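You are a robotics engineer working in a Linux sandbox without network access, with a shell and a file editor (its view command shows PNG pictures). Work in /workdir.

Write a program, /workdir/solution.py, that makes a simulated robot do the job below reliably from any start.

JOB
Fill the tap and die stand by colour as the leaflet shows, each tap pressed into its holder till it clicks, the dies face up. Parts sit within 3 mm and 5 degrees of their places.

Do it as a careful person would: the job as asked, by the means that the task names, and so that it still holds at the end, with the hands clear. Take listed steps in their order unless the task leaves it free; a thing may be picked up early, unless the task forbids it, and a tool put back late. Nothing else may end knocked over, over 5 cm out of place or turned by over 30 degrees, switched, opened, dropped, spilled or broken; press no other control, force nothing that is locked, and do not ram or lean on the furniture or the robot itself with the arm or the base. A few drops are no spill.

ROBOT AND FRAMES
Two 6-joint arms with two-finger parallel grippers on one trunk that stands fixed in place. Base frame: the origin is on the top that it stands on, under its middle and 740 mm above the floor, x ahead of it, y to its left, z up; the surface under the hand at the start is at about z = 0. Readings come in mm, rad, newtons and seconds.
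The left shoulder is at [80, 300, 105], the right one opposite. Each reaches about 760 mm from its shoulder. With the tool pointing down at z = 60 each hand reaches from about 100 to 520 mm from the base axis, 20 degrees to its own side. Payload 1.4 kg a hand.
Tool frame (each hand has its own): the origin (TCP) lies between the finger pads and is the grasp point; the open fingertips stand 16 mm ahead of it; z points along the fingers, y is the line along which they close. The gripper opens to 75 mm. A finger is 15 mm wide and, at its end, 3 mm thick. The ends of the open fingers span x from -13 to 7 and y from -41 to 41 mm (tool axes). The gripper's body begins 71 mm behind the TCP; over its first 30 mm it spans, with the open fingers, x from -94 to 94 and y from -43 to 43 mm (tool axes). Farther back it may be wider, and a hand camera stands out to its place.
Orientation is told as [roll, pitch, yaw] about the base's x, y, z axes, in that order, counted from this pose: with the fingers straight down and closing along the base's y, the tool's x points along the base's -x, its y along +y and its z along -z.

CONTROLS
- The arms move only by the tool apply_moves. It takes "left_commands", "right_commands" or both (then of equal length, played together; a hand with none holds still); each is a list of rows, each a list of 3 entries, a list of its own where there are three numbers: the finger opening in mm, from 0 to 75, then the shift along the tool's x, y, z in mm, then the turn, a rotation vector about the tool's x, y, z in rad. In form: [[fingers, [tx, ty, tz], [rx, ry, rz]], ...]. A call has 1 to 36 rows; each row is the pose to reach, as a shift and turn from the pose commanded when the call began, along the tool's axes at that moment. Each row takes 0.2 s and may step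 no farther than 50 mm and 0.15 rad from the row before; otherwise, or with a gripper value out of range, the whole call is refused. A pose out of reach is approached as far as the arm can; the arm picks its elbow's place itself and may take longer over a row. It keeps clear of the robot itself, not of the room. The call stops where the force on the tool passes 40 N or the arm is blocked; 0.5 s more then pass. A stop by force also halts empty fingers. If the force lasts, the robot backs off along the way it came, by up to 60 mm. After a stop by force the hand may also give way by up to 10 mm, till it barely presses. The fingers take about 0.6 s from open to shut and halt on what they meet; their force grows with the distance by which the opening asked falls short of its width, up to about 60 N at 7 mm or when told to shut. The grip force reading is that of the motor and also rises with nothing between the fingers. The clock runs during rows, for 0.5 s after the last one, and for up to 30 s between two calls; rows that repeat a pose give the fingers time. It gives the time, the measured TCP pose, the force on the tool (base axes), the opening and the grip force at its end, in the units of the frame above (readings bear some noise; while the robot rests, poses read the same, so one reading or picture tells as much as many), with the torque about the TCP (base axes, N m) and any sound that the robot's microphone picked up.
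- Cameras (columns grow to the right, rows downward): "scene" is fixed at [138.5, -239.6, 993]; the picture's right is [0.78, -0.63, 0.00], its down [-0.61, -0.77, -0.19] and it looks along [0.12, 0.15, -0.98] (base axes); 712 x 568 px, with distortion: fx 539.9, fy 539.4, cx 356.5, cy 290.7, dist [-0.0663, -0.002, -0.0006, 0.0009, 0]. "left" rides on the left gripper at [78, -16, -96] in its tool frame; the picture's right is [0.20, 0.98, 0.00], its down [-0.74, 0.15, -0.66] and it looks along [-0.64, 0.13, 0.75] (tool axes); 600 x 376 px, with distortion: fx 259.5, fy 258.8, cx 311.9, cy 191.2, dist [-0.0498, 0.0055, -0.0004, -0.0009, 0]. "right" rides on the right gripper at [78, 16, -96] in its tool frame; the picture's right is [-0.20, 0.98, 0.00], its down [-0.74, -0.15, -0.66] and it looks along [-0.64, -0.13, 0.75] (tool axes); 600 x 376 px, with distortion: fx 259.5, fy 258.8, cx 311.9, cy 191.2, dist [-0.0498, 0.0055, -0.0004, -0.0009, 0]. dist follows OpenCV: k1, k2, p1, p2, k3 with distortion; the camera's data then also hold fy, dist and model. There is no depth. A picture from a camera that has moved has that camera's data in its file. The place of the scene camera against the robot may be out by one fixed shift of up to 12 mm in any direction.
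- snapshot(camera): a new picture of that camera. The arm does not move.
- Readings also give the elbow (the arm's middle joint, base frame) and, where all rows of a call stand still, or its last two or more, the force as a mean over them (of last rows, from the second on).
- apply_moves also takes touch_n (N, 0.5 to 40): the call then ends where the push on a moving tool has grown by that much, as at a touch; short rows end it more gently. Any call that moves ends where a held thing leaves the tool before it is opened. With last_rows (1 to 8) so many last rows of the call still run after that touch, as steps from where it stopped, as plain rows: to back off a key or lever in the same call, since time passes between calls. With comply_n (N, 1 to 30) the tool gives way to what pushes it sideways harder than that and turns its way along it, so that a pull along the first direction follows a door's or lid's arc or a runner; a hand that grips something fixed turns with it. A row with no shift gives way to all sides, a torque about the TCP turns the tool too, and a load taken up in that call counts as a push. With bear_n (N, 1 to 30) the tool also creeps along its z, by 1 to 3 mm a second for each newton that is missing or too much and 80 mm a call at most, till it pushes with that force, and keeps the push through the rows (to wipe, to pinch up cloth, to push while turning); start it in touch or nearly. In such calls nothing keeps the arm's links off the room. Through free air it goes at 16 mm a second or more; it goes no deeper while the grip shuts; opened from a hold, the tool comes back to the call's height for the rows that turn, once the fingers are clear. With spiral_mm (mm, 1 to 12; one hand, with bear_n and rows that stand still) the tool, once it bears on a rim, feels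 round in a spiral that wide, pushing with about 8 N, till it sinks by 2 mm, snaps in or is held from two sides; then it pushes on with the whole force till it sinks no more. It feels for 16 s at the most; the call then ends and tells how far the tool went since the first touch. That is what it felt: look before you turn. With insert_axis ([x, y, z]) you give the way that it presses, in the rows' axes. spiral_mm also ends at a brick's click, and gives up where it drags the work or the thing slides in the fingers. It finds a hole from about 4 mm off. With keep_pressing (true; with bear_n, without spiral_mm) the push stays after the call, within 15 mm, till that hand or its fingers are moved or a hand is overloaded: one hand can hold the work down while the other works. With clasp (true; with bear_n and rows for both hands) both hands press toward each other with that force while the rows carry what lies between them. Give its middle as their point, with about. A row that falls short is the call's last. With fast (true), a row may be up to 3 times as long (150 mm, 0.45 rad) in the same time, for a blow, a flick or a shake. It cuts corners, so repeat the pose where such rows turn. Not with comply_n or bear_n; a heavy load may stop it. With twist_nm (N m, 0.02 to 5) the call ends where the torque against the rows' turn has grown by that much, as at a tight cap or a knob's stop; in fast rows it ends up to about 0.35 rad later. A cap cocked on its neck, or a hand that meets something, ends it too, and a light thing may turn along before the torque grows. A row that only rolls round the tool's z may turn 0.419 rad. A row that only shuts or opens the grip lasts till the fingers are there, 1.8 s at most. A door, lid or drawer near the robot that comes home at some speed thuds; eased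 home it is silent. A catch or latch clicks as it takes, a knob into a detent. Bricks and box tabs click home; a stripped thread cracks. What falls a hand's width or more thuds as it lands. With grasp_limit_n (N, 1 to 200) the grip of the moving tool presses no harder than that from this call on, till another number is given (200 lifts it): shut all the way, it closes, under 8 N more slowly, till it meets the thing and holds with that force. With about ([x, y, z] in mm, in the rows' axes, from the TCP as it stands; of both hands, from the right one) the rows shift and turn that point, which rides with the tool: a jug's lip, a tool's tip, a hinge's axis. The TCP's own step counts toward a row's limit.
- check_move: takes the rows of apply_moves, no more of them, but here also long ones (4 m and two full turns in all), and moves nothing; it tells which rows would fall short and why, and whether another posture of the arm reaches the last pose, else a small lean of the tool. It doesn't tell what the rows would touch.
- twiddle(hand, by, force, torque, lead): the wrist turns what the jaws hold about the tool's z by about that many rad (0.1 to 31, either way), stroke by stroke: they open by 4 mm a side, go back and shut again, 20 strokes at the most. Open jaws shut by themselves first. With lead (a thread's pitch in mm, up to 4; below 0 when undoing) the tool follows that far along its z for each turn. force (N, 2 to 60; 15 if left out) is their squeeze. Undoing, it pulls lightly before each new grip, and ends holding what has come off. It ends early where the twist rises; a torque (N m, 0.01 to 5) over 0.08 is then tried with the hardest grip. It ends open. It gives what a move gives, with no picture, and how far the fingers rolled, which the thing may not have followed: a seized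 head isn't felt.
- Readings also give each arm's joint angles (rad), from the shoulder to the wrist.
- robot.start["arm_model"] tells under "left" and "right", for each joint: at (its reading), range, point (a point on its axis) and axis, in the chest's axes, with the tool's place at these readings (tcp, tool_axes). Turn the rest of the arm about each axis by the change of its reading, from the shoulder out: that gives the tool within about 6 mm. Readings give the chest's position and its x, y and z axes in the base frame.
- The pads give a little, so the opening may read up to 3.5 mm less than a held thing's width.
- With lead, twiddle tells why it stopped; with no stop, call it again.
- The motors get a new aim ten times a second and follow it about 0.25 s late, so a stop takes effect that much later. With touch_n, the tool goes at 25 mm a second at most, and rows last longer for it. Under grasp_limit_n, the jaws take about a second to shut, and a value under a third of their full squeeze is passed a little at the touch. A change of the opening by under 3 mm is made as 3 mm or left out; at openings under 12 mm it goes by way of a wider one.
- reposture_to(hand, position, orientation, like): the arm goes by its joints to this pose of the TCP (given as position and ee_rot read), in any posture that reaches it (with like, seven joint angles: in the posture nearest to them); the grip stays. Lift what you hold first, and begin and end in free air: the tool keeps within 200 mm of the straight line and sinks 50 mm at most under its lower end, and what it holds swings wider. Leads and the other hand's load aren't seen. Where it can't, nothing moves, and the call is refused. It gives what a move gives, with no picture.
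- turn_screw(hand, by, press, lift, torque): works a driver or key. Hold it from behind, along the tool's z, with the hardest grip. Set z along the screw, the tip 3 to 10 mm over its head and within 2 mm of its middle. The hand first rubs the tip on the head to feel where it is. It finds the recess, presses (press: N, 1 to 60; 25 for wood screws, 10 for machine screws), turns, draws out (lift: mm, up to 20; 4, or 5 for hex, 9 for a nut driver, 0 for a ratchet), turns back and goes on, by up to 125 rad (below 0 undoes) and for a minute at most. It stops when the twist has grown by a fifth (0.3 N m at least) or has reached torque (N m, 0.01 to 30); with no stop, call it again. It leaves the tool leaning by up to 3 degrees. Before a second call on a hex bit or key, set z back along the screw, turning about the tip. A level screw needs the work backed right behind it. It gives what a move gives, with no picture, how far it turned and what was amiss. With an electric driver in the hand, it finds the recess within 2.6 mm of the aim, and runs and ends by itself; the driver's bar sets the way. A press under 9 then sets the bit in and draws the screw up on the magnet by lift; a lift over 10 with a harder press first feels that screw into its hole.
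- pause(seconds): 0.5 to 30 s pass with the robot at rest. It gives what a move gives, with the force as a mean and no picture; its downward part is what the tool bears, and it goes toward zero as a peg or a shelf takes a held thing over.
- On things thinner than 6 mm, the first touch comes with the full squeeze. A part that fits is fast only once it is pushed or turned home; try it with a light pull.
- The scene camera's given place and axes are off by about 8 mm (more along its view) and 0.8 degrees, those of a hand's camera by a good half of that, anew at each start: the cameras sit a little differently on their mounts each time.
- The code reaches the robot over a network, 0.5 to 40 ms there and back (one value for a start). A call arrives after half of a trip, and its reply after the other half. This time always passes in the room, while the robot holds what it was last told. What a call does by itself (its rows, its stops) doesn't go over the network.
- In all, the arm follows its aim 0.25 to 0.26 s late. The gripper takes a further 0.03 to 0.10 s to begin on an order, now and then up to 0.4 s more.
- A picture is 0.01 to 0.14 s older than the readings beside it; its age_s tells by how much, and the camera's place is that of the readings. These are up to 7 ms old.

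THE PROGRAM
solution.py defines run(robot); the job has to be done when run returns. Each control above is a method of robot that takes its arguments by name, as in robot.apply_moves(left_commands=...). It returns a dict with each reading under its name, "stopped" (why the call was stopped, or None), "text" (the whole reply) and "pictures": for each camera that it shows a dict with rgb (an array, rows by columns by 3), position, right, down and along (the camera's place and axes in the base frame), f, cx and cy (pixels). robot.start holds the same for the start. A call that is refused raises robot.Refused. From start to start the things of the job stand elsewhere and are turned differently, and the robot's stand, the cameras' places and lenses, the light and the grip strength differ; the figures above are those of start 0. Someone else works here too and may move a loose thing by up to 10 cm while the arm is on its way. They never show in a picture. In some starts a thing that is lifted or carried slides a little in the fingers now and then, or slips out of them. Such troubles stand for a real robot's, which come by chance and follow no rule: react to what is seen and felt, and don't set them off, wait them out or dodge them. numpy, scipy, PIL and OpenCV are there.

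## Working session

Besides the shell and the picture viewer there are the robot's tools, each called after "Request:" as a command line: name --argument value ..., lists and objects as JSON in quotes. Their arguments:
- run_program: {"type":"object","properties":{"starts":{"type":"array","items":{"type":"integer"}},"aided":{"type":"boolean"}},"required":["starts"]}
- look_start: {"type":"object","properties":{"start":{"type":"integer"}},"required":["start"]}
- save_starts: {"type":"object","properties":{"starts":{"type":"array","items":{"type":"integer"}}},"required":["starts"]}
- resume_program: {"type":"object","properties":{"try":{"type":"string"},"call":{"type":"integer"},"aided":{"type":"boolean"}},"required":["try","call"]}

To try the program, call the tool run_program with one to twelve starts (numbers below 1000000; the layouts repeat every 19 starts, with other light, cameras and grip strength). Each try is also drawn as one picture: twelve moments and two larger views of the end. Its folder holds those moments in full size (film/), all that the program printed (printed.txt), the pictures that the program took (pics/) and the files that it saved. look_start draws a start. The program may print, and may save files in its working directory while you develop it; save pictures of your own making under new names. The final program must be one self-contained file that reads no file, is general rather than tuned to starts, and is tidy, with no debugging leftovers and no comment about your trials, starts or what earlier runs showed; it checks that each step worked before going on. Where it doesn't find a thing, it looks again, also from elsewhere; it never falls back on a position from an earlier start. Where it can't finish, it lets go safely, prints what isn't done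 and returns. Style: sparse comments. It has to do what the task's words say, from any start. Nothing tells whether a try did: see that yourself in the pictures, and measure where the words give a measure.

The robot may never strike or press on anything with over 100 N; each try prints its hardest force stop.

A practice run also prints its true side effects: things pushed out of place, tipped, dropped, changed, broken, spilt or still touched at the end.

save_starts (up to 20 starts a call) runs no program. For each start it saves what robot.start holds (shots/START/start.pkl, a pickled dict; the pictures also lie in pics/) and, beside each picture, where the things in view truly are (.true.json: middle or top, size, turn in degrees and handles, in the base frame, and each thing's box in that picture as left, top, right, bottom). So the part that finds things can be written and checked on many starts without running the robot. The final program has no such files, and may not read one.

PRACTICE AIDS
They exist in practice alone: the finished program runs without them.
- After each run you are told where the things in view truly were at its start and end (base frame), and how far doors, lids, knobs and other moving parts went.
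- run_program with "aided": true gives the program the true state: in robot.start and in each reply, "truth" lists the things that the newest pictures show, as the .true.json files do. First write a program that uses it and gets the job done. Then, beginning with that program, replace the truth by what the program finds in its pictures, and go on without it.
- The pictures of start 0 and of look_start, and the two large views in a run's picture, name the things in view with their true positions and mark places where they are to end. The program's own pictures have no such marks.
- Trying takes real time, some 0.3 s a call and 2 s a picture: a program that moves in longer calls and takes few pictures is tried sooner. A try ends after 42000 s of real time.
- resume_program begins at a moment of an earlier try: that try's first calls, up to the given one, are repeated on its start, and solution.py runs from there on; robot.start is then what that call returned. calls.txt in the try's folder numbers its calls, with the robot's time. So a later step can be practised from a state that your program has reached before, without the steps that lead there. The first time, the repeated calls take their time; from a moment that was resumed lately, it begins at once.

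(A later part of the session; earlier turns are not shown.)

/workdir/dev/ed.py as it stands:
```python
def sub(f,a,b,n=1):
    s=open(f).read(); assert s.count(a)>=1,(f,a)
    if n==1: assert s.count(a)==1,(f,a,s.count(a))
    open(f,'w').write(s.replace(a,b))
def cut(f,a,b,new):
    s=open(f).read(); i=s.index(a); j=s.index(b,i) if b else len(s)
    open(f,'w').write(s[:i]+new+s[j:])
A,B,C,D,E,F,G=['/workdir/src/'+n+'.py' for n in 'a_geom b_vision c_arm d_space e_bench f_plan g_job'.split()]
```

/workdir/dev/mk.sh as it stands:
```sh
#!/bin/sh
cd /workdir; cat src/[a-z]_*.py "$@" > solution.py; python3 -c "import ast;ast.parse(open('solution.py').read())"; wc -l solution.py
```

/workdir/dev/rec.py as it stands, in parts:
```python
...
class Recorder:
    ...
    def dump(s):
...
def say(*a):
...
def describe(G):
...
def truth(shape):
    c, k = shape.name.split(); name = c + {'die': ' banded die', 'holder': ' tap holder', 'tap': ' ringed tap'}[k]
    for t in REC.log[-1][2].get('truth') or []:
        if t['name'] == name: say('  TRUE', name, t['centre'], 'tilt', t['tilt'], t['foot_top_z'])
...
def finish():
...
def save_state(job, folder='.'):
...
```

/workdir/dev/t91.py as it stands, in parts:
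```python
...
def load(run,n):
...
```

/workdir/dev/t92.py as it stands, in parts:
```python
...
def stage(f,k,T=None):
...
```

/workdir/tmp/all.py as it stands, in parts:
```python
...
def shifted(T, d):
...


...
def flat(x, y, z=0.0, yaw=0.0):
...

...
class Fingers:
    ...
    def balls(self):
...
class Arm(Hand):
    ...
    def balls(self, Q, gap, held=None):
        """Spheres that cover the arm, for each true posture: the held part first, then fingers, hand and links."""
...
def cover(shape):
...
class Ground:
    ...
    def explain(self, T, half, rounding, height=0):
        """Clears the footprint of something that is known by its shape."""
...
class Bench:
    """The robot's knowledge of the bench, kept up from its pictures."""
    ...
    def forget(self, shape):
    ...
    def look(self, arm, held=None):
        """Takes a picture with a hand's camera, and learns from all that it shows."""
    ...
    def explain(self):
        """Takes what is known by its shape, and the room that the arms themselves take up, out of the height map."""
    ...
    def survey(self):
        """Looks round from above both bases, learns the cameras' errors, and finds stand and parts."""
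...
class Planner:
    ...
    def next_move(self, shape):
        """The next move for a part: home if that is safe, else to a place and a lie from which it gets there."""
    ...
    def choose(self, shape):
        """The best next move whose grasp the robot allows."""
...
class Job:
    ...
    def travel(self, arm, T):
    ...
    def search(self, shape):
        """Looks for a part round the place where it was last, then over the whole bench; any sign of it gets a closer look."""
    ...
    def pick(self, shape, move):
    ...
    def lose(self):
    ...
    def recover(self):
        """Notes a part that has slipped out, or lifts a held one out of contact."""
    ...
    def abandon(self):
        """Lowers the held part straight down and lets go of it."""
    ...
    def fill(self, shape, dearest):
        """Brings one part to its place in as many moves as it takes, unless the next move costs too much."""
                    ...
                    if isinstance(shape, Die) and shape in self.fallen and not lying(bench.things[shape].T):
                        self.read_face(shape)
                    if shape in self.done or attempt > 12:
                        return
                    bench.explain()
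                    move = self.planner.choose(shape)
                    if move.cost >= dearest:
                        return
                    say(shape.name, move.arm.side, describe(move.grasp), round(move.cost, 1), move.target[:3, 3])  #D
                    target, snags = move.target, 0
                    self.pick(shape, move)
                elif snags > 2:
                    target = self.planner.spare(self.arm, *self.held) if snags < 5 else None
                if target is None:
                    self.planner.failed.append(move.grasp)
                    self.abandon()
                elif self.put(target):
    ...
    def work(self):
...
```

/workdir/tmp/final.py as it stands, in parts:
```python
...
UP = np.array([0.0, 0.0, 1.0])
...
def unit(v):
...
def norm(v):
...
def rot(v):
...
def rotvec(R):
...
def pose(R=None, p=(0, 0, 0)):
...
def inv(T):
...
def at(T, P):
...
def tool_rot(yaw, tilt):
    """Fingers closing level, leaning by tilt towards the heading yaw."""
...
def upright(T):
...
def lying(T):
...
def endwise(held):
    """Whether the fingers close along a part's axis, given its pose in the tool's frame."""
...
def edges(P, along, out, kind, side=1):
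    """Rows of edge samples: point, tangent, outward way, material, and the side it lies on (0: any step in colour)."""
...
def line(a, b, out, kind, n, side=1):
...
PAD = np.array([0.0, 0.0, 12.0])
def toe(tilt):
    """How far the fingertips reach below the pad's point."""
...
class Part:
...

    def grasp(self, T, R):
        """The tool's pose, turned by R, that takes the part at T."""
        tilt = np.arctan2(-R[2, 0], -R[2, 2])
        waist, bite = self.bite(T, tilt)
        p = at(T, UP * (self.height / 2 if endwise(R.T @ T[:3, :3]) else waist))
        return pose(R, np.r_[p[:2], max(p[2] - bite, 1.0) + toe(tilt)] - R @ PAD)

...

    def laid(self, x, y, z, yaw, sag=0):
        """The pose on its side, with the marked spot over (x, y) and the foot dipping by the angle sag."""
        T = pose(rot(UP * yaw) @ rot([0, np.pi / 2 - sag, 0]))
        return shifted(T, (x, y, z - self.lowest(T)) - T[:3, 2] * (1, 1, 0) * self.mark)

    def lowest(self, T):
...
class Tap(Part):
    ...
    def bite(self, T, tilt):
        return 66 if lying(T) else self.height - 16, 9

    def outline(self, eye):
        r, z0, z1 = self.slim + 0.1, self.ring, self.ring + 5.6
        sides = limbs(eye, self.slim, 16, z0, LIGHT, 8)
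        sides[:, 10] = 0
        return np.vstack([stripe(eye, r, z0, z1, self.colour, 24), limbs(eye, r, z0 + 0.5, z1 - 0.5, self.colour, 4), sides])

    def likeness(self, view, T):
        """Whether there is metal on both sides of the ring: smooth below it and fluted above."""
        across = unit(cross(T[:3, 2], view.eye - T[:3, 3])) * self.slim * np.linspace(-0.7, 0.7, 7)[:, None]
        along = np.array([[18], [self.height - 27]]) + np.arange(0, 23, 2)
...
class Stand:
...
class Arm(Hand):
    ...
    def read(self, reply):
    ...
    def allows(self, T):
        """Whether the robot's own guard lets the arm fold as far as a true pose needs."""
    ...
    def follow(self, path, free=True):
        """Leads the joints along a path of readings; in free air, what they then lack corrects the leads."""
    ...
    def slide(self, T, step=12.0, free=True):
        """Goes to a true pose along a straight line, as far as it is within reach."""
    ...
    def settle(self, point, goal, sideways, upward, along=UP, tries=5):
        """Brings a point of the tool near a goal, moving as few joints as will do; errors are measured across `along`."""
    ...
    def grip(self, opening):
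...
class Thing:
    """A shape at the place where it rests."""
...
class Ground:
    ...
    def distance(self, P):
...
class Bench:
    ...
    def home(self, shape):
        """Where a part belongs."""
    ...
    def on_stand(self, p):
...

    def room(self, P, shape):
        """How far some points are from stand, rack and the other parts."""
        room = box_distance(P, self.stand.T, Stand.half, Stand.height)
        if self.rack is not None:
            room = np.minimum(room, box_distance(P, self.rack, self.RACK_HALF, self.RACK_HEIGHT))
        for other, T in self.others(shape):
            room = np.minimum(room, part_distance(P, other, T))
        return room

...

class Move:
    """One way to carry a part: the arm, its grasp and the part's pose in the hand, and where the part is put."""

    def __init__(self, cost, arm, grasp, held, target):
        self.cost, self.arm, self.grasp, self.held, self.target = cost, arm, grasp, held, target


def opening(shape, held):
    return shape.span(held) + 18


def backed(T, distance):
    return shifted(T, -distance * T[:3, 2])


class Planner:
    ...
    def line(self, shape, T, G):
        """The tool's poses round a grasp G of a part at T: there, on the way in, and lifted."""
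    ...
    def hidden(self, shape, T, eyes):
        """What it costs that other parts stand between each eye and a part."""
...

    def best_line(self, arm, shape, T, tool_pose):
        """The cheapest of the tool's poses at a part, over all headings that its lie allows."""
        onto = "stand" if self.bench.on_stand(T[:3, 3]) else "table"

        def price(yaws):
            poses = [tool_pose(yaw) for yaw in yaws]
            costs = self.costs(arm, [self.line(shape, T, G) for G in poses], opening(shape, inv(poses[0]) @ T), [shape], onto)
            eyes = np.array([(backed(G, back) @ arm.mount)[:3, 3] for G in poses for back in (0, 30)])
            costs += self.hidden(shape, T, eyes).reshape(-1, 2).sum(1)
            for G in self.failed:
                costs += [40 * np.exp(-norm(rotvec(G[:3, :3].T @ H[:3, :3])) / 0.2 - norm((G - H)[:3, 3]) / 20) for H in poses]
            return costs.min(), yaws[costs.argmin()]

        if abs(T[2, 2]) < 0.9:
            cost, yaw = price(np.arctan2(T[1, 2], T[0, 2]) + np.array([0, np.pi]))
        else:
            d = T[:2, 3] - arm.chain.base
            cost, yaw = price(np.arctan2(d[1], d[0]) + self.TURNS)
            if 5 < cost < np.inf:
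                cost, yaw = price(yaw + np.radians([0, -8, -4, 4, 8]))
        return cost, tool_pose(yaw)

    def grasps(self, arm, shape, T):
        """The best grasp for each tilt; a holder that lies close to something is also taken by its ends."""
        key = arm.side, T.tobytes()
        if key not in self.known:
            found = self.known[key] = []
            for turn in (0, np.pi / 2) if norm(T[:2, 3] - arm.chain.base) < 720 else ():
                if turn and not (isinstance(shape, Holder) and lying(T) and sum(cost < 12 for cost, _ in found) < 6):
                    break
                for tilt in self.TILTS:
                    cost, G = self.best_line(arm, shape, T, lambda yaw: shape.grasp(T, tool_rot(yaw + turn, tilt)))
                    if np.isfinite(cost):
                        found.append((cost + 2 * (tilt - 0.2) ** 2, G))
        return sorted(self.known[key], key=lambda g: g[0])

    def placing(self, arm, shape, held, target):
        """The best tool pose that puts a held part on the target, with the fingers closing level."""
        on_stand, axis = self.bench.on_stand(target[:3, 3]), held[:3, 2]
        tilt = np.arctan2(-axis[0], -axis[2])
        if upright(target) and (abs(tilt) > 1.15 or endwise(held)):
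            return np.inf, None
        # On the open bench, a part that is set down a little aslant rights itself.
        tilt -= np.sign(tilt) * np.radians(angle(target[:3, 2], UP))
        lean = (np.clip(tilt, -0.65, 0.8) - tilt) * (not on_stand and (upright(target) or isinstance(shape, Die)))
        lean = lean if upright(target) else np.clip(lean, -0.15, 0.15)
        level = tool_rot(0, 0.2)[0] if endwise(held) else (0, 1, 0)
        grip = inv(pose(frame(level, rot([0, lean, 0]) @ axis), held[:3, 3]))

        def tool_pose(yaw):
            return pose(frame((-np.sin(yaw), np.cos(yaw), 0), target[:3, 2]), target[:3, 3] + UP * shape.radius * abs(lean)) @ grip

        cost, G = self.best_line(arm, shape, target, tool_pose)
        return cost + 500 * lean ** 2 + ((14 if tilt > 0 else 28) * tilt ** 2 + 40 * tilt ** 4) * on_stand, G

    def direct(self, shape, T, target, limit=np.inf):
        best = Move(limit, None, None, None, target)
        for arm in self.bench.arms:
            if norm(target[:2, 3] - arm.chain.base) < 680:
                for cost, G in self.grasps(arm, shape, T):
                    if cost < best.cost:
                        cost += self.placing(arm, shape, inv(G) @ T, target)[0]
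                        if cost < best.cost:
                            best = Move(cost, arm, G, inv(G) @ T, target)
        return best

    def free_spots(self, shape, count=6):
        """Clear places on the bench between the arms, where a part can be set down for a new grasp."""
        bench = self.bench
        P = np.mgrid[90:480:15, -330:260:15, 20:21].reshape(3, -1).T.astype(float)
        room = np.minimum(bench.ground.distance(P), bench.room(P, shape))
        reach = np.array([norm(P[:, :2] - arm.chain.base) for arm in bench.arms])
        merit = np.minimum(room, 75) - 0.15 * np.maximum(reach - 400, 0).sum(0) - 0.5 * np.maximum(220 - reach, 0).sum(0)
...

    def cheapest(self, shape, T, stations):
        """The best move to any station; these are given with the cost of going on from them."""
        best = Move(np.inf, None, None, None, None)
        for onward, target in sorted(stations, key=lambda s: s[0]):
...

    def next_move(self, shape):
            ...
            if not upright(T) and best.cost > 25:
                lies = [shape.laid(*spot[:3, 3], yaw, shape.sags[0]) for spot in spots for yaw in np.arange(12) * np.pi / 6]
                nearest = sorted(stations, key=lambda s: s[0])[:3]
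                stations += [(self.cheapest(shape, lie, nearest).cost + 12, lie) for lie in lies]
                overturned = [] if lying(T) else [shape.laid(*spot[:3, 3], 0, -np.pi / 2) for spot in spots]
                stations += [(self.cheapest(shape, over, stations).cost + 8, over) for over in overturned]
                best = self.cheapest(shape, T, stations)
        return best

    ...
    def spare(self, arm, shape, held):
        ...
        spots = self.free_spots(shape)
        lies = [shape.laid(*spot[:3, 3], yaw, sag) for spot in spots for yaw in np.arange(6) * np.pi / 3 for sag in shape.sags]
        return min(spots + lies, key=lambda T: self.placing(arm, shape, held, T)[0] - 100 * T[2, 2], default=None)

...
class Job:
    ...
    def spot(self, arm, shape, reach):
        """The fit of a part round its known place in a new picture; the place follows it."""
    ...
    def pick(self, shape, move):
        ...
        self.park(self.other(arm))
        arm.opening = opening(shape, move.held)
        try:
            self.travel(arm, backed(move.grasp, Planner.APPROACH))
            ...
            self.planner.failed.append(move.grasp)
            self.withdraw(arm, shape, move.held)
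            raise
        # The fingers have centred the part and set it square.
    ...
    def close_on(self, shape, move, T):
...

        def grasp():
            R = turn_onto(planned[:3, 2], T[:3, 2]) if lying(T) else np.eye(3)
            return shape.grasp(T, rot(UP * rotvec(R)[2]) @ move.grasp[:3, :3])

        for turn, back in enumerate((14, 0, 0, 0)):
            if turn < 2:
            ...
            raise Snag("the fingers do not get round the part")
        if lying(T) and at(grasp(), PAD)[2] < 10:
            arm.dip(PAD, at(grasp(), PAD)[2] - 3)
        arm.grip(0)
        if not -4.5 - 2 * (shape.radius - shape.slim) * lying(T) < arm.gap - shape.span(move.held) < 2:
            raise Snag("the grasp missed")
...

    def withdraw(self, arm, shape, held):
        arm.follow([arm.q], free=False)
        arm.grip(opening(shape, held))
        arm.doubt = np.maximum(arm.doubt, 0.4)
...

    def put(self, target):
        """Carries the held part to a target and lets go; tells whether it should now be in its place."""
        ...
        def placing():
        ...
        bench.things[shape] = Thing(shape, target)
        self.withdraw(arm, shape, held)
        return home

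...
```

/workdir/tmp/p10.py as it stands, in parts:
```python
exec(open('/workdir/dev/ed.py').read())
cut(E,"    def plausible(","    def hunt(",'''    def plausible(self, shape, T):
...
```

```bash
cd /workdir && python3 - <<'E'
exec(open('dev/ed.py').read())
cut(B,"    def grasp(self, T, R):","    def laid(self",'''    def grasp(self, T, R, waist=None):
        """The tool's pose, turned by R, that takes the part at T by its usual waist or by another."""
        tilt, held = np.arctan2(-R[2, 0], -R[2, 2]), R.T @ T[:3, :3]
        usual, bite = self.bite(T, tilt)
        p = at(T, UP * (self.height / 2 if endwise(held) else waist or usual))
        floor = Stand.height * (self.lowest(T) > 20) + abs(R[2, 1]) * (self.radius + 8)
        return pose(R, p + unit(UP - R[:, 1] * R[2, 1]) * (toe(tilt) - min(bite, p[2] - floor - 1)) - R @ PAD)

    def span(self, held):
        """The widest that the part is between the fingers."""
        return self.height + 16 * norm(held[::2, 2]) if endwise(held) else 2 * self.radius + 16 * abs(held[1, 2])

    def holds(self):
        """All ways to take it when it lies: the waist, the hand's turn from its axis and lean about it, and a cost."""
        square = [(self.mark, 0, lean, 20 * lean ** 2) for lean in np.linspace(-0.42, 0.42, 5)] + [(self.mark, np.pi / 2, 0, 2)]
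        return square + [(self.mark, turn + skew, 0, 10) for turn in (0, np.pi / 2) for skew in (-0.35, 0.35)]

''')
sub(B,'''        return 66 if lying(T) else self.height - 16, 9
''','''        return 66 if lying(T) else self.height - 16, 9

    def span(self, held):
        on_shank = len(held) == 4 and at(inv(held), PAD)[2] < self.height - 45
        return 2 * (self.slim if on_shank else self.radius)

    def holds(self):
        leans = np.linspace(-1, 1, 5) * (self.slim - 3) / (self.radius + 8)
        waists = np.linspace(7, self.height - 8, 9)
        return [(waist, 0, lean, 12 * (2 * waist / self.height - 1) ** 4 + 80 * lean ** 2) for waist in waists for lean in leans]
''')
sub(B,"on_shank = len(held) == 4 and at","on_shank = at")
cut(F,"class Move:","def backed(",'''class Move:
    """One way to carry a part: the arm, its grasp and the part's pose in the hand, and where the part is put."""

    def __init__(self, cost, arm=None, grasp=None, held=None, waist=None, target=None):
        self.cost, self.arm, self.grasp, self.held, self.waist, self.target = cost, arm, grasp, held, waist, target


def opening(shape, held, cramped=False):
    return shape.span(held) + (10 if cramped else 18)


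''')
cut(F,"    def best_line(self","        if abs(T[2, 2]) < 0.9:",'''    def cheapest_pose(self, arm, shape, T, poses, cramped=False):
        """The cost and the number of the best of some tool poses at a part."""
        onto, gap = "stand" if self.bench.on_stand(T[:3, 3]) else "table", opening(shape, inv(poses[0]) @ T, cramped)
        costs = self.costs(arm, [self.line(shape, T, G) for G in poses], gap, [shape], onto)
        eyes = np.array([(backed(G, back) @ arm.mount)[:3, 3] for G in poses for back in (0, 30)])
        costs += self.hidden(shape, T, eyes).reshape(-1, 2).sum(1)
        for G in self.failed:
            costs += [40 * np.exp(-norm(rotvec(G[:3, :3].T @ H[:3, :3])) / 0.2 - norm((G - H)[:3, 3]) / 20) for H in poses]
        return costs.min(), costs.argmin()

    def best_line(self, arm, shape, T, tool_pose):
        """The cheapest of the tool's poses at a part, over all headings that its lie allows."""

        def price(yaws):
            cost, best = self.cheapest_pose(arm, shape, T, [tool_pose(yaw) for yaw in yaws])
            return cost, yaws[best]

''')
sub(F,"sum(cost < 12 for cost, _ in found) < 6","sum(move.cost < 12 for move in found) < 6")
sub(F,'''                        found.append((cost + 2 * (tilt - 0.2) ** 2, G))
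        return sorted(self.known[key], key=lambda g: g[0])
''','''                        found.append(Move(cost + 2 * (tilt - 0.2) ** 2, arm, G, inv(G) @ T))
        return sorted(self.known[key], key=lambda move: move.cost)

    def cramped_grasps(self, arm, shape, T):
        """The best grasps with barely opened fingers, for a part that lies in a tight spot."""
        heading, found = np.arctan2(T[1, 2], T[0, 2]), []
        for waist, turn, lean, extra in shape.holds():
            poses = [shape.grasp(T, rot(UP * (heading + turn)) @ rot([lean, 0, 0]) @ tool_rot(yaw, tilt), waist)
                     for yaw in (0, np.pi) for tilt in np.radians(range(-42, 43, 12))]
            cost, best = self.cheapest_pose(arm, shape, T, poses, True)
            found.append(Move(cost + extra + 10, arm, poses[best], inv(poses[best]) @ T, waist))
        return sorted(found, key=lambda move: move.cost)[:4]
''')
cut(F,"    def direct(self","    def free_spots(",'''    def direct(self, shape, T, target, limit=np.inf):
        best = Move(limit)
        for arm in self.bench.arms:
            if norm(target[:2, 3] - arm.chain.base) < 680:
                for move in self.grasps(arm, shape, T):
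                    if move.cost < best.cost and (lying(target) or not move.waist):
                        cost = move.cost + self.placing(arm, shape, move.held, target)[0]
                        if cost < best.cost:
                            best = Move(cost, arm, move.grasp, move.held, move.waist, target)
        return best

''')
sub(F,"best = Move(np.inf, None, None, None, None)","best = Move(np.inf)")
sub(F,'''                lies = [shape.laid(*spot[:3, 3], yaw, shape.sags[0]) for spot in spots for yaw in np.arange(12) * np.pi / 6]
                nearest = sorted(stations, key=lambda s: s[0])[:3]
                stations += [(self.cheapest(shape, lie, nearest).cost + 12, lie) for lie in lies]
                overturned = [] if lying(T) else [shape.laid(*spot[:3, 3], 0, -np.pi / 2) for spot in spots]
                stations += [(self.cheapest(shape, over, stations).cost + 8, over) for over in overturned]
''','''                lies = self.lies(shape, spots, 12, shape.sags[:1])
                nearest = sorted(stations, key=lambda s: s[0])[:3]
                stations += [(self.cheapest(shape, lie, nearest).cost + 12, lie) for lie in lies]
                overturned = [] if lying(T) else [shape.laid(*spot[:3, 3], 0, -np.pi / 2) for spot in spots]
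                stations += [(self.cheapest(shape, over, stations).cost + 8, over) for over in overturned]
                for arm in self.bench.arms * int(lying(T)):
                    self.known[arm.side, T.tobytes()] = self.grasps(arm, shape, T) + self.cramped_grasps(arm, shape, T)
''')
sub(F,'''    def cheapest(self, shape, T, stations):''','''    def lies(self, shape, spots, count, sags):
        """Poses on its side at some spots, with a number of headings each, in which both ends of a part have room."""
        poses = [shape.laid(*spot[:3, 3], yaw, sag) for spot in spots for yaw in np.arange(count) * 2 * np.pi / count for sag in sags]
        return [T for T in poses if self.room(at(T, [UP * 0, UP * shape.height]), shape).min() > shape.slim + 4]

    def cheapest(self, shape, T, stations):''')
sub(F,'''        lies = [shape.laid(*spot[:3, 3], yaw, sag) for spot in spots for yaw in np.arange(6) * np.pi / 3 for sag in shape.sags]
        return min(spots + lies, key''','''        poses = spots + self.lies(shape, spots, 6, shape.sags)
        return min(poses, key''')
sub(F,'''    def free_spots(self, shape, count=6):''','''    def room(self, P, shape):
        return np.minimum(self.bench.ground.distance(P * (1, 1, 0) + 20 * UP), self.bench.room(P, shape))

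    def free_spots(self, shape, count=6):''')
sub(F,'''        bench = self.bench
        P = np.mgrid[90:480:15, -330:260:15, 20:21].reshape(3, -1).T.astype(float)
        room = np.minimum(bench.ground.distance(P), bench.room(P, shape))
        reach = np.array([norm(P[:, :2] - arm.chain.base) for arm in bench.arms])''','''        P = np.mgrid[90:480:15, -330:260:15, 20:21].reshape(3, -1).T.astype(float)
        room = self.room(P, shape)
        reach = np.array([norm(P[:, :2] - arm.chain.base) for arm in self.bench.arms])''')
sub(F,"        if upright(target) and (abs(tilt) > 1.15 or endwise(held)):","        if upright(target) and abs(tilt) > 1.15 or endwise(held) and not lying(target):")
sub(F,"* (not on_stand and (upright(target) or isinstance(shape, Die)))","* (not on_stand and not endwise(held) and (upright(target) or isinstance(shape, Die)))")
# job
sub(G,"        arm.opening = opening(shape, move.held)\n","        arm.opening = gap = opening(shape, move.held, bool(move.waist))\n")
sub(G,"            self.withdraw(arm, shape, move.held)\n","            self.withdraw(arm, gap)\n")
sub(G,'''    def withdraw(self, arm, shape, held):
        arm.follow([arm.q], free=False)
        arm.grip(opening(shape, held))''','''    def withdraw(self, arm, gap):
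        arm.follow([arm.q], free=False)
        arm.grip(gap)''')
sub(G,"self.withdraw(arm, shape, held)","self.withdraw(arm, opening(shape, held))",2)
sub(G,'''rot(UP * rotvec(R)[2]) @ move.grasp[:3, :3])

''','''rot(UP * rotvec(R)[2]) @ move.grasp[:3, :3], move.waist)

        if move.waist:
            # In a tight spot, the fingers are lined up before they go down past its edges.
            above = backed(grasp(), 32)
            arm.slide(above)
            arm.settle(PAD, at(above, PAD), 1.0, 3.0, above[:3, 2])
''')
sub(G,"if lying(T) and at(grasp(), PAD)[2] < 10:","if lying(T) and (isinstance(shape, Tap) or at(grasp(), PAD)[2] < 10):")
sub(G,'''        if not -4.5 - 2 * (shape.radius - shape.slim) * lying(T) < arm.gap - shape.span(move.held) < 2:''','''        under, over = (11, 6) if lying(T) else (4.5, 2)
        if arm.gap < 3 or not -under < arm.gap - shape.span(move.held) < over:''')
sub(G,"describe(move.grasp), round(move.cost, 1), move.target[:3, 3])  #D","describe(move.grasp), round(move.cost, 1), move.target[:3, 3], move.waist and 'CRAMPED %d lean %d skew %d' % (move.waist, np.degrees(np.arcsin(move.grasp[2, 1])), np.degrees(np.arcsin(np.clip(move.held[1, 2], -1, 1)))))  #D")
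E
cat > dev/t93.py <<'E'
exec(open('/workdir/dev/t92.py').read().split("if __name__")[0])
L=pickle.load(open('/workdir/tmp/lies.pkl','rb')); half=int(sys.argv[1]); res={}; A={}
for h in (0,1): A.update(pickle.load(open(f'/workdir/tmp/covA_{h}.pkl','rb')))
for i,(f,k,T) in enumerate(L):
    if i%2!=half: continue
    if A[i][0]<20: res[i]=A[i]; continue
    job,b,s=stage(f,k,T); t=time.time(); pl=job.planner
    if len(sys.argv)>3:
        for o in b.shapes[k:k//4*4+4]:
            if o is not s: b.things[o]=Thing(o,b.home(o))
    res[i]=min([m.cost for a in b.arms for m in pl.grasps(a,s,T)+(pl.cramped_grasps(a,s,T) if lying(T) else [])],default=np.inf),time.time()-t
pickle.dump(res,open(f'/workdir/tmp/cov{sys.argv[2]}_{half}.pkl','wb'))
E
export OMP_NUM_THREADS=1 OPENBLAS_NUM_THREADS=1; python3 dev/final.py | head -5; time (python3 dev/t93.py 0 B & python3 dev/t93.py 1 B; wait); python3 dev/t94.py B
```

```text
undefined set()
unused defs []
unused imports []
unused attrs set()
unused const RED
die 48 none 1 >40 3 >20 9 time 0.6
holder 144 none 4 >40 15 >20 41 time 0.3
tap 144 none 11 >40 24 >20 60 time 1.0
real	1m30.702s
user	2m31.636s
sys	0m2.019s
```

```bash
cd /workdir && export OMP_NUM_THREADS=1 OPENBLAS_NUM_THREADS=1; sed -i 's/if A\[i\]\[0\]<20: res/if A[i][0]<20 and len(sys.argv)<4: res/' dev/t93.py; (python3 dev/t93.py 0 C late & python3 dev/t93.py 1 C late; wait)
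python3 - <<'E'
import pickle,numpy as np
L=pickle.load(open('/workdir/tmp/lies.pkl','rb')); B={};C={}
for h in (0,1): B.update(pickle.load(open(f'/workdir/tmp/covB_{h}.pkl','rb'))); C.update(pickle.load(open(f'/workdir/tmp/covC_{h}.pkl','rb')))
for name,ks in (('die',range(4)),('holder',range(4,8)),('tap',range(8,12))):
    I=[i for i in B if L[i][1] in ks]
    print(name,'late worse',[(i,round(B[i][0]),round(min(C[i][0],99))) for i in I if min(C[i][0],99)>min(B[i][0],99)+12],'\n   late better',[(i,round(min(B[i][0],99)),round(C[i][0])) for i in I if min(B[i][0],99)>min(C[i][0],99)+12])
E
cat > dev/t97.py <<'E'
exec(open('/workdir/dev/t92.py').read().split("if __name__")[0])
L=pickle.load(open('/workdir/tmp/lies.pkl','rb')); half=int(sys.argv[1]); A={};B={}
for h in (0,1): A.update(pickle.load(open(f'/workdir/tmp/covA_{h}.pkl','rb'))); B.update(pickle.load(open(f'/workdir/tmp/covB_{h}.pkl','rb')))
for i in [i for i in sorted(A) if A[i][0]>40 and B[i][0]<np.inf][half::6]:
    f,k,T=L[i]; job,b,s=stage(f,k,T); t=time.time(); m=job.planner.next_move(s)
    print(i,s.name,'%.0f/%.0f'%(B[i][0],m.cost),m.arm and (m.arm.side[0],describe(m.grasp),m.waist and round(m.waist),round(np.degrees(np.arcsin(m.grasp[2,1]))),round(np.degrees(np.arcsin(np.clip(m.held[1,2],-1,1)))),int(norm((m.target-T)[:2,3]))),'%.0fs'%(time.time()-t),flush=True)
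E
(timeout 400 python3 dev/t97.py 0 & timeout 400 python3 dev/t97.py 3; wait)
```

```text
die late worse [] 
   late better []
holder late worse [(8, 1, 27), (67, 12, 37), (315, 16, 33)] 
   late better [(178, 21, 2), (228, 25, 2), (284, 99, 30), (201, 27, 10), (229, 99, 16), (257, 21, 3)]
tap late worse [(213, 3, 18)] 
   late better [(186, 99, 58), (270, 41, 29), (19, 51, 25), (73, 99, 39)]
16 yellow tap 24/87 ('l', '(yaw -19 tilt 6)', 16, 4, 0, 267) 15s
7 red holder 40/69 ('r', '(yaw -28 tilt 18)', 30, -24, 0, 647) 30s
25 blue tap 21/83 ('r', '(yaw -8 tilt 18)', 110, 0, 0, 316) 12s
32 yellow holder 36/70 ('r', '(yaw 39 tilt -30)', 30, -24, 0, 806) 30s
54 blue tap 23/89 ('r', '(yaw -94 tilt -18)', 46, 8, 0, 402) 7s
81 blue tap 14/84 ('r', '(yaw -23 tilt 18)', 33, 0, 0, 37) 7s
72 yellow tap 41/104 ('r', '(yaw 9 tilt 18)', 80, 8, 0, 89) 11s
102 yellow tap 37/98 ('l', '(yaw -10 tilt 30)', 16, 8, 0, 292) 14s
98 blue holder 45/78 ('r', '(yaw -56 tilt 42)', 30, -24, 0, 425) 33s
125 blue holder 40/76 ('r', '(yaw -15 tilt -6)', 30, 0, 20, 323) 29s
131 red tap 24/94 ('l', '(yaw 179 tilt 6)', 7, 10, 0, 144) 11s
114 green die 16/90 ('l', '(yaw -53 tilt -6)', 9, 24, 0, 48) 21s
128 yellow tap 18/84 ('r', '(yaw 143 tilt 6)', 34, -4, 0, 263) 12s
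139 blue tap 41/115 ('r', '(yaw -168 tilt -6)', 97, -8, 0, 147) 8s
155 blue holder 43/74 ('r', '(yaw -41 tilt 42)', 30, -24, 0, 557) 31s
185 yellow tap 20/81 ('l', '(yaw -5 tilt 6)', 80, -4, 0, 296) 11s
172 yellow holder 31/63 ('r', '(yaw 24 tilt -30)', 30, 0, -70, 289) 30s
192 green tap 22/85 ('r', '(yaw -20 tilt -6)', 7, 7, 0, 248) 14s
200 yellow holder 30/61 ('r', '(yaw 55 tilt -18)', 30, -24, 0, 428) 34s
212 yellow tap 13/74 ('r', '(yaw 58 tilt 18)', 34, 4, 0, 365) 16s
221 blue tap 22/87 ('r', '(yaw 71 tilt 18)', 7, -8, 0, 221) 12s
247 green tap 35/135 ('r', '(yaw 75 tilt 18)', 31, -14, 0, 314) 12s
257 yellow holder 21/78 ('r', '(yaw 13 tilt -18)', 30, 0, -70, 230) 27s
262 green holder 40/78 ('r', '(yaw -14 tilt 6)', 30, -12, 0, 183) 31s
276 green tap 41/111 ('l', '(yaw -75 tilt 30)', 56, 14, 0, 259) 11s
266 blue holder 40/73 ('r', '(yaw 31 tilt 42)', 30, -24, 0, 209) 32s
300 red tap 23/84 ('l', '(yaw -17 tilt 30)', 38, 10, 0, 142) 16s
295 blue holder 19/46 ('r', '(yaw -65 tilt 30)', 30, -24, 0, 609) 32s
309 red die 20/60 ('r', '(yaw 92 tilt 6)', 7, 0, -90, 192) 31s
305 blue tap 17/79 ('r', '(yaw -5 tilt 6)', 20, 8, 0, 344) 12s
331 green tap 34/107 ('r', '(yaw 85 tilt -6)', 31, -14, 0, 432) 10s
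```

```bash
cd /workdir; grep -l Dropper dev/e*.py; cat $(grep -l "class Dropper" dev/e*.py | sort -V | tail -1)
```

```text
dev/e16.py


class Dropper(Recorder):
    """Practice only: opens the fingers once in the first carry of chosen parts."""
    def apply_moves(s, **kw):
        job = s.job; key = list(kw)[0]; rows = kw[key]; call = Recorder.__getattr__(s, 'apply_moves')
        if job.held and job.held[0].name in s.todo and s.carrying and key.startswith(job.arm.side) and len(rows) > 4:
            s.todo.remove(job.held[0].name); k = int(s.random.integers(2, len(rows)))
            rows = [[min(job.arm.gap + 10, 75) if i >= k else r[0], r[1], r[2]] for i, r in enumerate(rows[:k + 2])]
            rows += [rows[-1]] * 3
            try: r = call(**{key: rows[:36]})
            except s.Refused: return call(**kw)
            r = dict(call(**{key: [[0, [0, 0, 0], [0, 0, 0]]] * 3})); r['stopped'] = 'test drop'
            say('DROP', job.held[0].name, k, len(kw[key]))
            return r
        return call(**kw)


def run(robot):
    global REC
    REC = Dropper(robot); REC.carrying = False
    REC.random = np.random.default_rng(int(abs(robot.start['left_position'][0]) * 1000 + abs(robot.start['right_position'][1]) * 10) + SEED)
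    REC.todo = [c + ' ' + k for k, n in KINDS.items() for c in REC.random.choice(COLOURS, n, replace=False)]
    try:
        job = REC.job = Job(REC); travel = job.travel
        def watched(arm, T):
            REC.carrying = True
            try: travel(arm, T)
            finally: REC.carrying = False
        job.travel = watched
        with contextlib.suppress(Snag): job.work()
        job.finish()
    except Exception: say(traceback.format_exc()); print(traceback.format_exc()[-400:])
    finish()
```

```bash
cd /workdir && cat > dev/e20.py <<'E'


def true_now(shape):
    c, k = shape.name.split(); name = c + {'die': ' banded die', 'holder': ' tap holder', 'tap': ' ringed tap'}[k]
    for _, _, r in REC.log[::-1]:
        for t in r.get('truth') or []:
            if t['name'] == name: return np.array(t['centre'], float)


def resumed(job):
    b = job.bench; survey = b.survey
    def again():
        survey()
        for s in b.shapes:
            c = true_now(s)
            if c is not None and norm(c - at(b.home(s), UP * s.height / 2)) < 12:
                b.things[s] = Thing(s, b.home(s)); job.done.add(s)
            elif c is not None and c[2] < s.height / 2 - 2:
                b.things.pop(s, None); b.last_seen[s] = c + 30; job.fallen.add(s)
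        if b.rack is None or not any(s in b.things and s not in job.done for s in b.shapes[8:]): b.rack = flat(370, 7)
        b.explain()
        return True
    b.survey = again
    job.work()


def tight_lie(job, s, rng):
    b, pl = job.bench, job.planner; balls = np.array(cover(s))
    for _ in range(4000):
        p = at(b.stand.T, (rng.uniform(-130, 130), rng.uniform(-220, 290), 0))
        T = s.laid(p[0], p[1], 0, rng.uniform(0, 2 * np.pi), s.sags[0]); P = at(T, balls[:, :3])
        if 1 < (b.room(P, s) - balls[:, 3]).min() < 5 and (b.ground.distance(P) - balls[:, 3]).min() > 5:
            pl.known = {}
            if all(m.cost > 45 for a in b.arms for m in pl.grasps(a, s, T)): yield T


def release_in_tight_spot(job, s, rng):
    b, pl = job.bench, job.planner
    for lie in itertools.islice(tight_lie(job, s, rng), 40):
        target = shifted(lie, UP * (24 if isinstance(s, Tap) else 18))
        move = pl.direct(s, b.things[s].T, target, 50)
        if move.arm: break
    else: return say('TEST no tight lie')
    say('TEST release', s.name, at(lie, UP * s.height / 2), round(np.degrees(np.arctan2(lie[1, 2], lie[0, 2]))))
    job.pick(s, move); arm = job.arm; G = pl.placing(arm, *job.held, target)[1]
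    job.travel(arm, shifted(G, UP * 14)); arm.slide(G); held = job.held[1]
    job.lose(); job.withdraw(arm, opening(s, held) - 4)
    return True


def rescue(job, s):
    b = job.bench
    for attempt in range(6):
        try:
            if s not in b.things and not job.search(s): return say('TEST not found')
            b.explain(); save_state(job); move = job.planner.choose(s)
            if not move.arm: return say('TEST no grasp')
            if not move.waist:
                say('TEST free again'); truth(s); return True
            say('TEST', s.name, move.arm.side, describe(move.grasp), round(move.cost, 1), move.target[:3, 3], 'CRAMPED %d lean %d skew %d' % (move.waist, np.degrees(np.arcsin(move.grasp[2, 1])), np.degrees(np.arcsin(np.clip(move.held[1, 2], -1, 1)))))
            job.pick(s, move); job.put(move.target); say('TEST laid', at(b.things[s].T, UP * s.height / 2)); b.look(job.arm); truth(s)
            if job.planner.choose(s).arm and norm((true_now(s) - at(b.things[s].T, UP * s.height / 2))[:2]) > 8: b.forget(s)
        except Snag as snag:
            say('SNAG', snag); truth(s); job.recover()
            if job.held: job.abandon()


def trials(job):
    b = job.bench; b.survey(); rng = np.random.default_rng(int(abs(REC.start['left_position'][0]) * 1000) + SEED)
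    for s in b.shapes[:4]: job.fill(s, 40)
    for group, n in ((b.shapes[4:8], NH), (b.shapes[8:], NT)):
        chosen = rng.choice(4, n, replace=False)
        for s in group:
            if s.colour in chosen and s in b.things:
                for k in range(REPEAT):
                    try:
                        if not release_in_tight_spot(job, s, rng) or not rescue(job, s): break
                    except Snag as snag:
                        say('SNAG', snag); job.recover()
                        if job.held: job.abandon()
                        break
            if not isinstance(s, Tap) or b.shapes[4 + s.colour] in job.done and s.colour <= max(chosen, default=-1): job.fill(s, np.inf)


SEED, NH, NT, REPEAT = 0, 1, 2, 2
def run(robot):
    global REC
    REC = Recorder(robot)
    try:
        job = Job(REC)
        with contextlib.suppress(Snag): (resumed if robot.start['clock'] > 1 else trials)(job)
        job.finish()
    except Exception: say(traceback.format_exc()); print(traceback.format_exc()[-400:])
    finish()
E
sh dev/mk.sh dev/rec.py dev/e20.py
```

```text
2494 solution.py
```

Request:
resume_program --try "044_start466" --call 529 --aided true

```text
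start 466: the program ran to its end; ended at 918 s after 0 calls; force stops 0; side effects: tr tap22 does not stay where it was left; picture: runs/045_start466/film.png
truly, at the start (base frame, mm): yellow tap holder middle [328.0, -430.0, 23.0], turned -158.0 degrees; yellow banded die middle [526.0, -21.0, 6.0], turned 164.0 degrees; red tap holder middle [585.0, -405.0, 23.0], turned -6.0 degrees; red banded die middle [299.0, 68.0, 7.0], turned -9.0 degrees; green tap holder middle [154.0, -330.0, 23.0], turned 20.0 degrees; green banded die middle [412.0, 89.0, 9.0], turned -102.0 degrees; blue tap holder middle [446.0, -428.0, 23.0], turned -121.0 degrees; blue banded die middle [211.0, 96.0, 11.0], turned 150.0 degrees; yellow ringed tap middle [402.0, 6.0, 49.0], turned -90.0 degrees; red ringed tap middle [272.0, 6.0, 54.0], turned -90.0 degrees; green ringed tap middle [467.0, 6.0, 61.0], turned -90.0 degrees; blue ringed tap middle [337.0, 6.0, 64.0], turned -90.0 degrees; knurled nut middle [357.0, 338.0, 86.0], turned -90.0 degrees; chaser middle [381.0, 359.0, 45.0], turned -45.0 degrees; pipe guide middle [357.0, 383.0, 77.0], turned -90.0 degrees; die head cover middle [357.0, 383.0, 71.0], turned -90.0 degrees
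truly, at the end (base frame, mm): yellow tap holder middle [407.0, -100.0, 29.0], turned -75.0 degrees; yellow banded die middle [346.0, -100.0, 27.0], turned 129.0 degrees; red tap holder middle [407.0, -165.0, 29.0], turned 169.0 degrees; red banded die middle [347.0, -165.0, 29.0], turned -74.0 degrees; green tap holder middle [407.0, -232.0, 29.0], turned 29.0 degrees; green banded die middle [347.0, -232.0, 31.0], turned -101.0 degrees; blue tap holder middle [407.0, -304.0, 29.0], turned -41.0 degrees; blue banded die middle [347.0, -304.0, 33.0], turned 32.0 degrees; yellow ringed tap middle [407.0, -100.0, 72.0], turned -90.0 degrees; red ringed tap middle [407.0, -165.0, 77.0], turned -150.0 degrees; green ringed tap middle [407.0, -232.0, 84.0], turned -115.0 degrees; blue ringed tap middle [306.0, -45.0, 10.0], turned 47.0 degrees; knurled nut middle [357.0, 338.0, 86.0], turned -90.0 degrees; pipe guide middle [357.0, 383.0, 77.0], turned -90.0 degrees; die head cover middle [357.0, 383.0, 71.0], turned -90.0 degrees; knurled nut middle [357.0, 428.0, 86.0], turned -90.0 degrees
.arms = [Arm(robot, side) for side in ("right", "left")]
                 ~~~^^^^^^^^^^^^^
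  File "solution.py", line 864, in __init__
    super().__init__(robot.start, side)
    ~~~~~~~~~~~~~~~~^^^^^^^^^^^^^^^^^^^
  File "solution.py", line 798, in __init__
    self.seat = inv(reading) @ View(start["pictures"][side]).T
                                    ~~~~~~~~~~~~~~~~~^^^^^^
KeyError: 'right'

real time 622
```

Request:
resume_program --try "044_start476" --call 445 --aided true

```text
start 476: the program ran to its end; ended at 727 s after 0 calls; force stops 0; side effects: none; picture: runs/046_start476/film.png
truly, at the start (base frame, mm): yellow tap holder middle [257.0, -346.0, 23.0], turned -69.0 degrees; yellow banded die middle [472.0, 208.0, 6.0], turned 40.0 degrees; red tap holder middle [416.0, -304.0, 23.0], turned 95.0 degrees; red banded die middle [298.0, 153.0, 7.0], turned -95.0 degrees; green tap holder middle [148.0, -312.0, 23.0], turned 107.0 degrees; green banded die middle [403.0, 138.0, 9.0], turned -86.0 degrees; blue tap holder middle [331.0, -356.0, 23.0], turned 104.0 degrees; blue banded die middle [31.0, 103.0, 11.0], turned 172.0 degrees; red ringed tap middle [180.0, 69.0, 54.0], turned -94.0 degrees; blue ringed tap middle [245.0, 64.0, 64.0], turned -94.0 degrees; knurled nut middle [307.0, 388.0, 86.0], turned -90.0 degrees; scrap tray middle [307.0, 261.0, 15.0], turned -90.0 degrees; chaser middle [331.0, 409.0, 45.0], turned -45.0 degrees; pipe guide middle [307.0, 433.0, 77.0], turned -90.0 degrees; die head cover middle [307.0, 433.0, 71.0], turned -90.0 degrees; knurled nut middle [307.0, 478.0, 86.0], turned -90.0 degrees
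truly, at the end (base frame, mm): yellow tap holder middle [357.0, -50.0, 29.0], turned -29.0 degrees; yellow banded die middle [297.0, -50.0, 27.0], turned -33.0 degrees; red tap holder middle [357.0, -115.0, 29.0], turned 63.0 degrees; red banded die middle [297.0, -115.0, 29.0], turned -82.0 degrees; green tap holder middle [266.0, -427.0, 19.0], turned -47.0 degrees; green banded die middle [297.0, -182.0, 31.0], turned -160.0 degrees; blue tap holder middle [357.0, -254.0, 29.0], turned 124.0 degrees; blue banded die middle [297.0, -254.0, 33.0], turned 132.0 degrees; yellow ringed tap middle [357.0, -50.0, 72.0], turned -135.0 degrees; red ringed tap middle [357.0, -115.0, 77.0], turned -146.0 degrees; green ringed tap middle [375.0, 57.0, 61.0], turned -94.0 degrees; blue ringed tap middle [357.0, -254.0, 87.0], turned -147.0 degrees; knurled nut middle [307.0, 388.0, 86.0], turned -90.0 degrees; pipe guide middle [307.0, 433.0, 77.0], turned -90.0 degrees; die head cover middle [307.0, 433.0, 71.0], turned -90.0 degrees; chaser middle [331.0, 409.0, 45.0], turned -45.0 degrees
.arms = [Arm(robot, side) for side in ("right", "left")]
                 ~~~^^^^^^^^^^^^^
  File "solution.py", line 864, in __init__
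    super().__init__(robot.start, side)
    ~~~~~~~~~~~~~~~~^^^^^^^^^^^^^^^^^^^
  File "solution.py", line 798, in __init__
    self.seat = inv(reading) @ View(start["pictures"][side]).T
                                    ~~~~~~~~~~~~~~~~~^^^^^^
KeyError: 'right'

real time 476
```

```bash
cd /workdir && python3 - <<'E'
exec(open('dev/ed.py').read())
sub('dev/e20.py',"""    try:
        job = Job(REC)
""","""    try:
        if robot.start['clock'] > 1:
            REC.start = dict(robot.start, pictures={c: REC.snapshot(camera=c)['pictures'][c] for c in ('left', 'right')})
            REC.start.setdefault('arm_model', pickle.load(open('/workdir/shots/0/start.pkl', 'rb'))['arm_model'])
            Bench.LOOKOUTS = tuple((a, r, z + 30 * (r > 200), *rest) for a, r, z, *rest in Bench.LOOKOUTS)
        job = Job(REC)
""")
E
sh dev/mk.sh dev/rec.py dev/e20.py; cat dev/n.sh
```

```text
2498 solution.py
#!/bin/sh
awk -v a=$2 -v b=$3 '$1>=a && $1<=b' /workdir/runs/$1/notes.txt | grep -v -e pulse -e ' stand ' -e 'witness holder' -e ' holder [01]' | sed 's/  */ /g; s/np.float64//g; s/array//g' | cut -c1-${4:-130}
```

Request:
resume_program --try "044_start466" --call 529 --aided true

```text
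start 466: the program ran to its end; ended at 974 s after 44 calls; force stops 0; side effects: none; picture: runs/047_start466/film.png
truly, at the start (base frame, mm): yellow tap holder middle [328.0, -430.0, 23.0], turned -158.0 degrees; yellow banded die middle [526.0, -21.0, 6.0], turned 164.0 degrees; red tap holder middle [585.0, -405.0, 23.0], turned -6.0 degrees; red banded die middle [299.0, 68.0, 7.0], turned -9.0 degrees; green tap holder middle [154.0, -330.0, 23.0], turned 20.0 degrees; green banded die middle [412.0, 89.0, 9.0], turned -102.0 degrees; blue tap holder middle [446.0, -428.0, 23.0], turned -121.0 degrees; blue banded die middle [211.0, 96.0, 11.0], turned 150.0 degrees; yellow ringed tap middle [402.0, 6.0, 49.0], turned -90.0 degrees; red ringed tap middle [272.0, 6.0, 54.0], turned -90.0 degrees; green ringed tap middle [467.0, 6.0, 61.0], turned -90.0 degrees; blue ringed tap middle [337.0, 6.0, 64.0], turned -90.0 degrees; knurled nut middle [357.0, 338.0, 86.0], turned -90.0 degrees; chaser middle [381.0, 359.0, 45.0], turned -45.0 degrees; pipe guide middle [357.0, 383.0, 77.0], turned -90.0 degrees; die head cover middle [357.0, 383.0, 71.0], turned -90.0 degrees
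truly, at the end (base frame, mm): yellow tap holder middle [407.0, -100.0, 29.0], turned -75.0 degrees; yellow banded die middle [346.0, -100.0, 27.0], turned 129.0 degrees; red tap holder middle [407.0, -165.0, 29.0], turned 169.0 degrees; red banded die middle [347.0, -165.0, 29.0], turned -74.0 degrees; green tap holder middle [407.0, -232.0, 29.0], turned 29.0 degrees; green banded die middle [347.0, -232.0, 31.0], turned -101.0 degrees; blue tap holder middle [407.0, -304.0, 29.0], turned -41.0 degrees; blue banded die middle [347.0, -304.0, 33.0], turned 32.0 degrees; yellow ringed tap middle [407.0, -100.0, 72.0], turned -90.0 degrees; red ringed tap middle [407.0, -165.0, 77.0], turned -150.0 degrees; green ringed tap middle [407.0, -232.0, 84.0], turned -115.0 degrees; blue ringed tap middle [306.0, -46.0, 10.0], turned 21.0 degrees; knurled nut middle [357.0, 338.0, 86.0], turned -90.0 degrees; chaser middle [333.0, 359.0, 45.0], turned -135.0 degrees; pipe guide middle [357.0, 383.0, 77.0], turned -90.0 degrees; die head cover middle [357.0, 383.0, 71.0], turned -90.0 degrees
 2424, in resumed
    job.work()
    ~~~~~~~~^^
  File "solution.py", line 2324, in work
    save_state(self)  #D
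    ~~~~~~~~~~^^^^^^
  File "solution.py", line 2392, in save_state
    _P(open('%s/state_%d.pkl' % (folder, len(REC.log) - 1), 'wb')).dump(job)
    ~~~~~~~~~~~~~~~~~~~~~~~~~~~~~~~~~~~~~~~~~~~~~~~~~~~~~~~~~~~~~~~~~~~^^^^^
AttributeError: Can't get local object 'resumed.<locals>.again'

real time 82
```

Request:
resume_program --try "044_start476" --call 445 --aided true

```text
start 476: the program ran to its end; ended at 785 s after 44 calls; force stops 0; side effects: none; picture: runs/048_start476/film.png
truly, at the start (base frame, mm): yellow tap holder middle [257.0, -346.0, 23.0], turned -69.0 degrees; yellow banded die middle [472.0, 208.0, 6.0], turned 40.0 degrees; red tap holder middle [416.0, -304.0, 23.0], turned 95.0 degrees; red banded die middle [298.0, 153.0, 7.0], turned -95.0 degrees; green tap holder middle [148.0, -312.0, 23.0], turned 107.0 degrees; green banded die middle [403.0, 138.0, 9.0], turned -86.0 degrees; blue tap holder middle [331.0, -356.0, 23.0], turned 104.0 degrees; blue banded die middle [31.0, 103.0, 11.0], turned 172.0 degrees; red ringed tap middle [180.0, 69.0, 54.0], turned -94.0 degrees; blue ringed tap middle [245.0, 64.0, 64.0], turned -94.0 degrees; knurled nut middle [307.0, 388.0, 86.0], turned -90.0 degrees; scrap tray middle [307.0, 261.0, 15.0], turned -90.0 degrees; chaser middle [331.0, 409.0, 45.0], turned -45.0 degrees; pipe guide middle [307.0, 433.0, 77.0], turned -90.0 degrees; die head cover middle [307.0, 433.0, 71.0], turned -90.0 degrees; knurled nut middle [307.0, 478.0, 86.0], turned -90.0 degrees
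truly, at the end (base frame, mm): yellow tap holder middle [357.0, -50.0, 29.0], turned -29.0 degrees; yellow banded die middle [297.0, -50.0, 27.0], turned -33.0 degrees; red tap holder middle [357.0, -115.0, 29.0], turned 63.0 degrees; red banded die middle [297.0, -115.0, 29.0], turned -82.0 degrees; green tap holder middle [266.0, -427.0, 19.0], turned -47.0 degrees; green banded die middle [297.0, -182.0, 31.0], turned -160.0 degrees; blue tap holder middle [357.0, -254.0, 29.0], turned 124.0 degrees; blue banded die middle [297.0, -254.0, 33.0], turned 132.0 degrees; yellow ringed tap middle [357.0, -50.0, 72.0], turned -135.0 degrees; red ringed tap middle [357.0, -115.0, 77.0], turned -146.0 degrees; green ringed tap middle [375.0, 57.0, 61.0], turned -94.0 degrees; blue ringed tap middle [357.0, -254.0, 87.0], turned -147.0 degrees; knurled nut middle [307.0, 388.0, 86.0], turned -90.0 degrees; scrap tray middle [307.0, 261.0, 15.0], turned -90.0 degrees; chaser middle [283.0, 409.0, 45.0], turned -135.0 degrees; pipe guide middle [307.0, 433.0, 77.0], turned -90.0 degrees
 2424, in resumed
    job.work()
    ~~~~~~~~^^
  File "solution.py", line 2324, in work
    save_state(self)  #D
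    ~~~~~~~~~~^^^^^^
  File "solution.py", line 2392, in save_state
    _P(open('%s/state_%d.pkl' % (folder, len(REC.log) - 1), 'wb')).dump(job)
    ~~~~~~~~~~~~~~~~~~~~~~~~~~~~~~~~~~~~~~~~~~~~~~~~~~~~~~~~~~~~~~~~~~~^^^^^
AttributeError: Can't get local object 'resumed.<locals>.again'

real time 74
```

```bash
cd /workdir && for r in 047_start466 048_start476; do echo == $r; grep -v "pulse\|seated?\|stand \|witness\|press\|sink\|lower\|  holder\|ERR\|miss" runs/$r/notes.txt | cut -c1-170 | head -60; done
```

```text
== 047_start466
  44 Traceback (most recent call last):
  File "solution.py", line 2495, in run
                                    ~~~~~~~~~~~~~~~~~~~~~~~~~~~~~~~~~~~~~~~~~~~~~~~~~^^^^^
  File "solution.py", line 2424, in resumed
    job.work()
    ~~~~~~~~^^
  File "solution.py", line 2324, in work
    save_state(self)  #D
    ~~~~~~~~~~^^^^^^
  File "solution.py", line 2392, in save_state
    _P(open('%s/state_%d.pkl' % (folder, len(REC.log) - 1), 'wb')).dump(job)
    ~~~~~~~~~~~~~~~~~~~~~~~~~~~~~~~~~~~~~~~~~~~~~~~~~~~~~~~~~~~~~~~~~~~^^^^^
AttributeError: Can't get local object 'resumed.<locals>.again'

== 048_start476
  44 Traceback (most recent call last):
  File "solution.py", line 2495, in run
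                                    ~~~~~~~~~~~~~~~~~~~~~~~~~~~~~~~~~~~~~~~~~~~~~~~~~^^^^^
  File "solution.py", line 2424, in resumed
    job.work()
    ~~~~~~~~^^
  File "solution.py", line 2324, in work
    save_state(self)  #D
    ~~~~~~~~~~^^^^^^
  File "solution.py", line 2392, in save_state
    _P(open('%s/state_%d.pkl' % (folder, len(REC.log) - 1), 'wb')).dump(job)
    ~~~~~~~~~~~~~~~~~~~~~~~~~~~~~~~~~~~~~~~~~~~~~~~~~~~~~~~~~~~~~~~~~~~^^^^^
AttributeError: Can't get local object 'resumed.<locals>.again'
```

```bash
cd /workdir && python3 - <<'E'
exec(open('dev/ed.py').read())
sub('dev/e20.py',"        survey()\n","        del b.survey\n        survey()\n")
E
sh dev/mk.sh dev/rec.py dev/e20.py
cat > dev/q.sh <<'E'
#!/bin/sh
# run from to
awk -v a=${2:-0} -v b=${3:-99999} '$1>=a && $1<=b' /workdir/runs/$1/notes.txt | grep -v "pulse\|seated?\| stand \|witness\|press\|sink\|lower\|  holder\|ERR\| miss \|locate" | sed 's/  */ /g; s/np.float64//g; s/array//g' | cut -c1-120
E
```

```text
2499 solution.py
```

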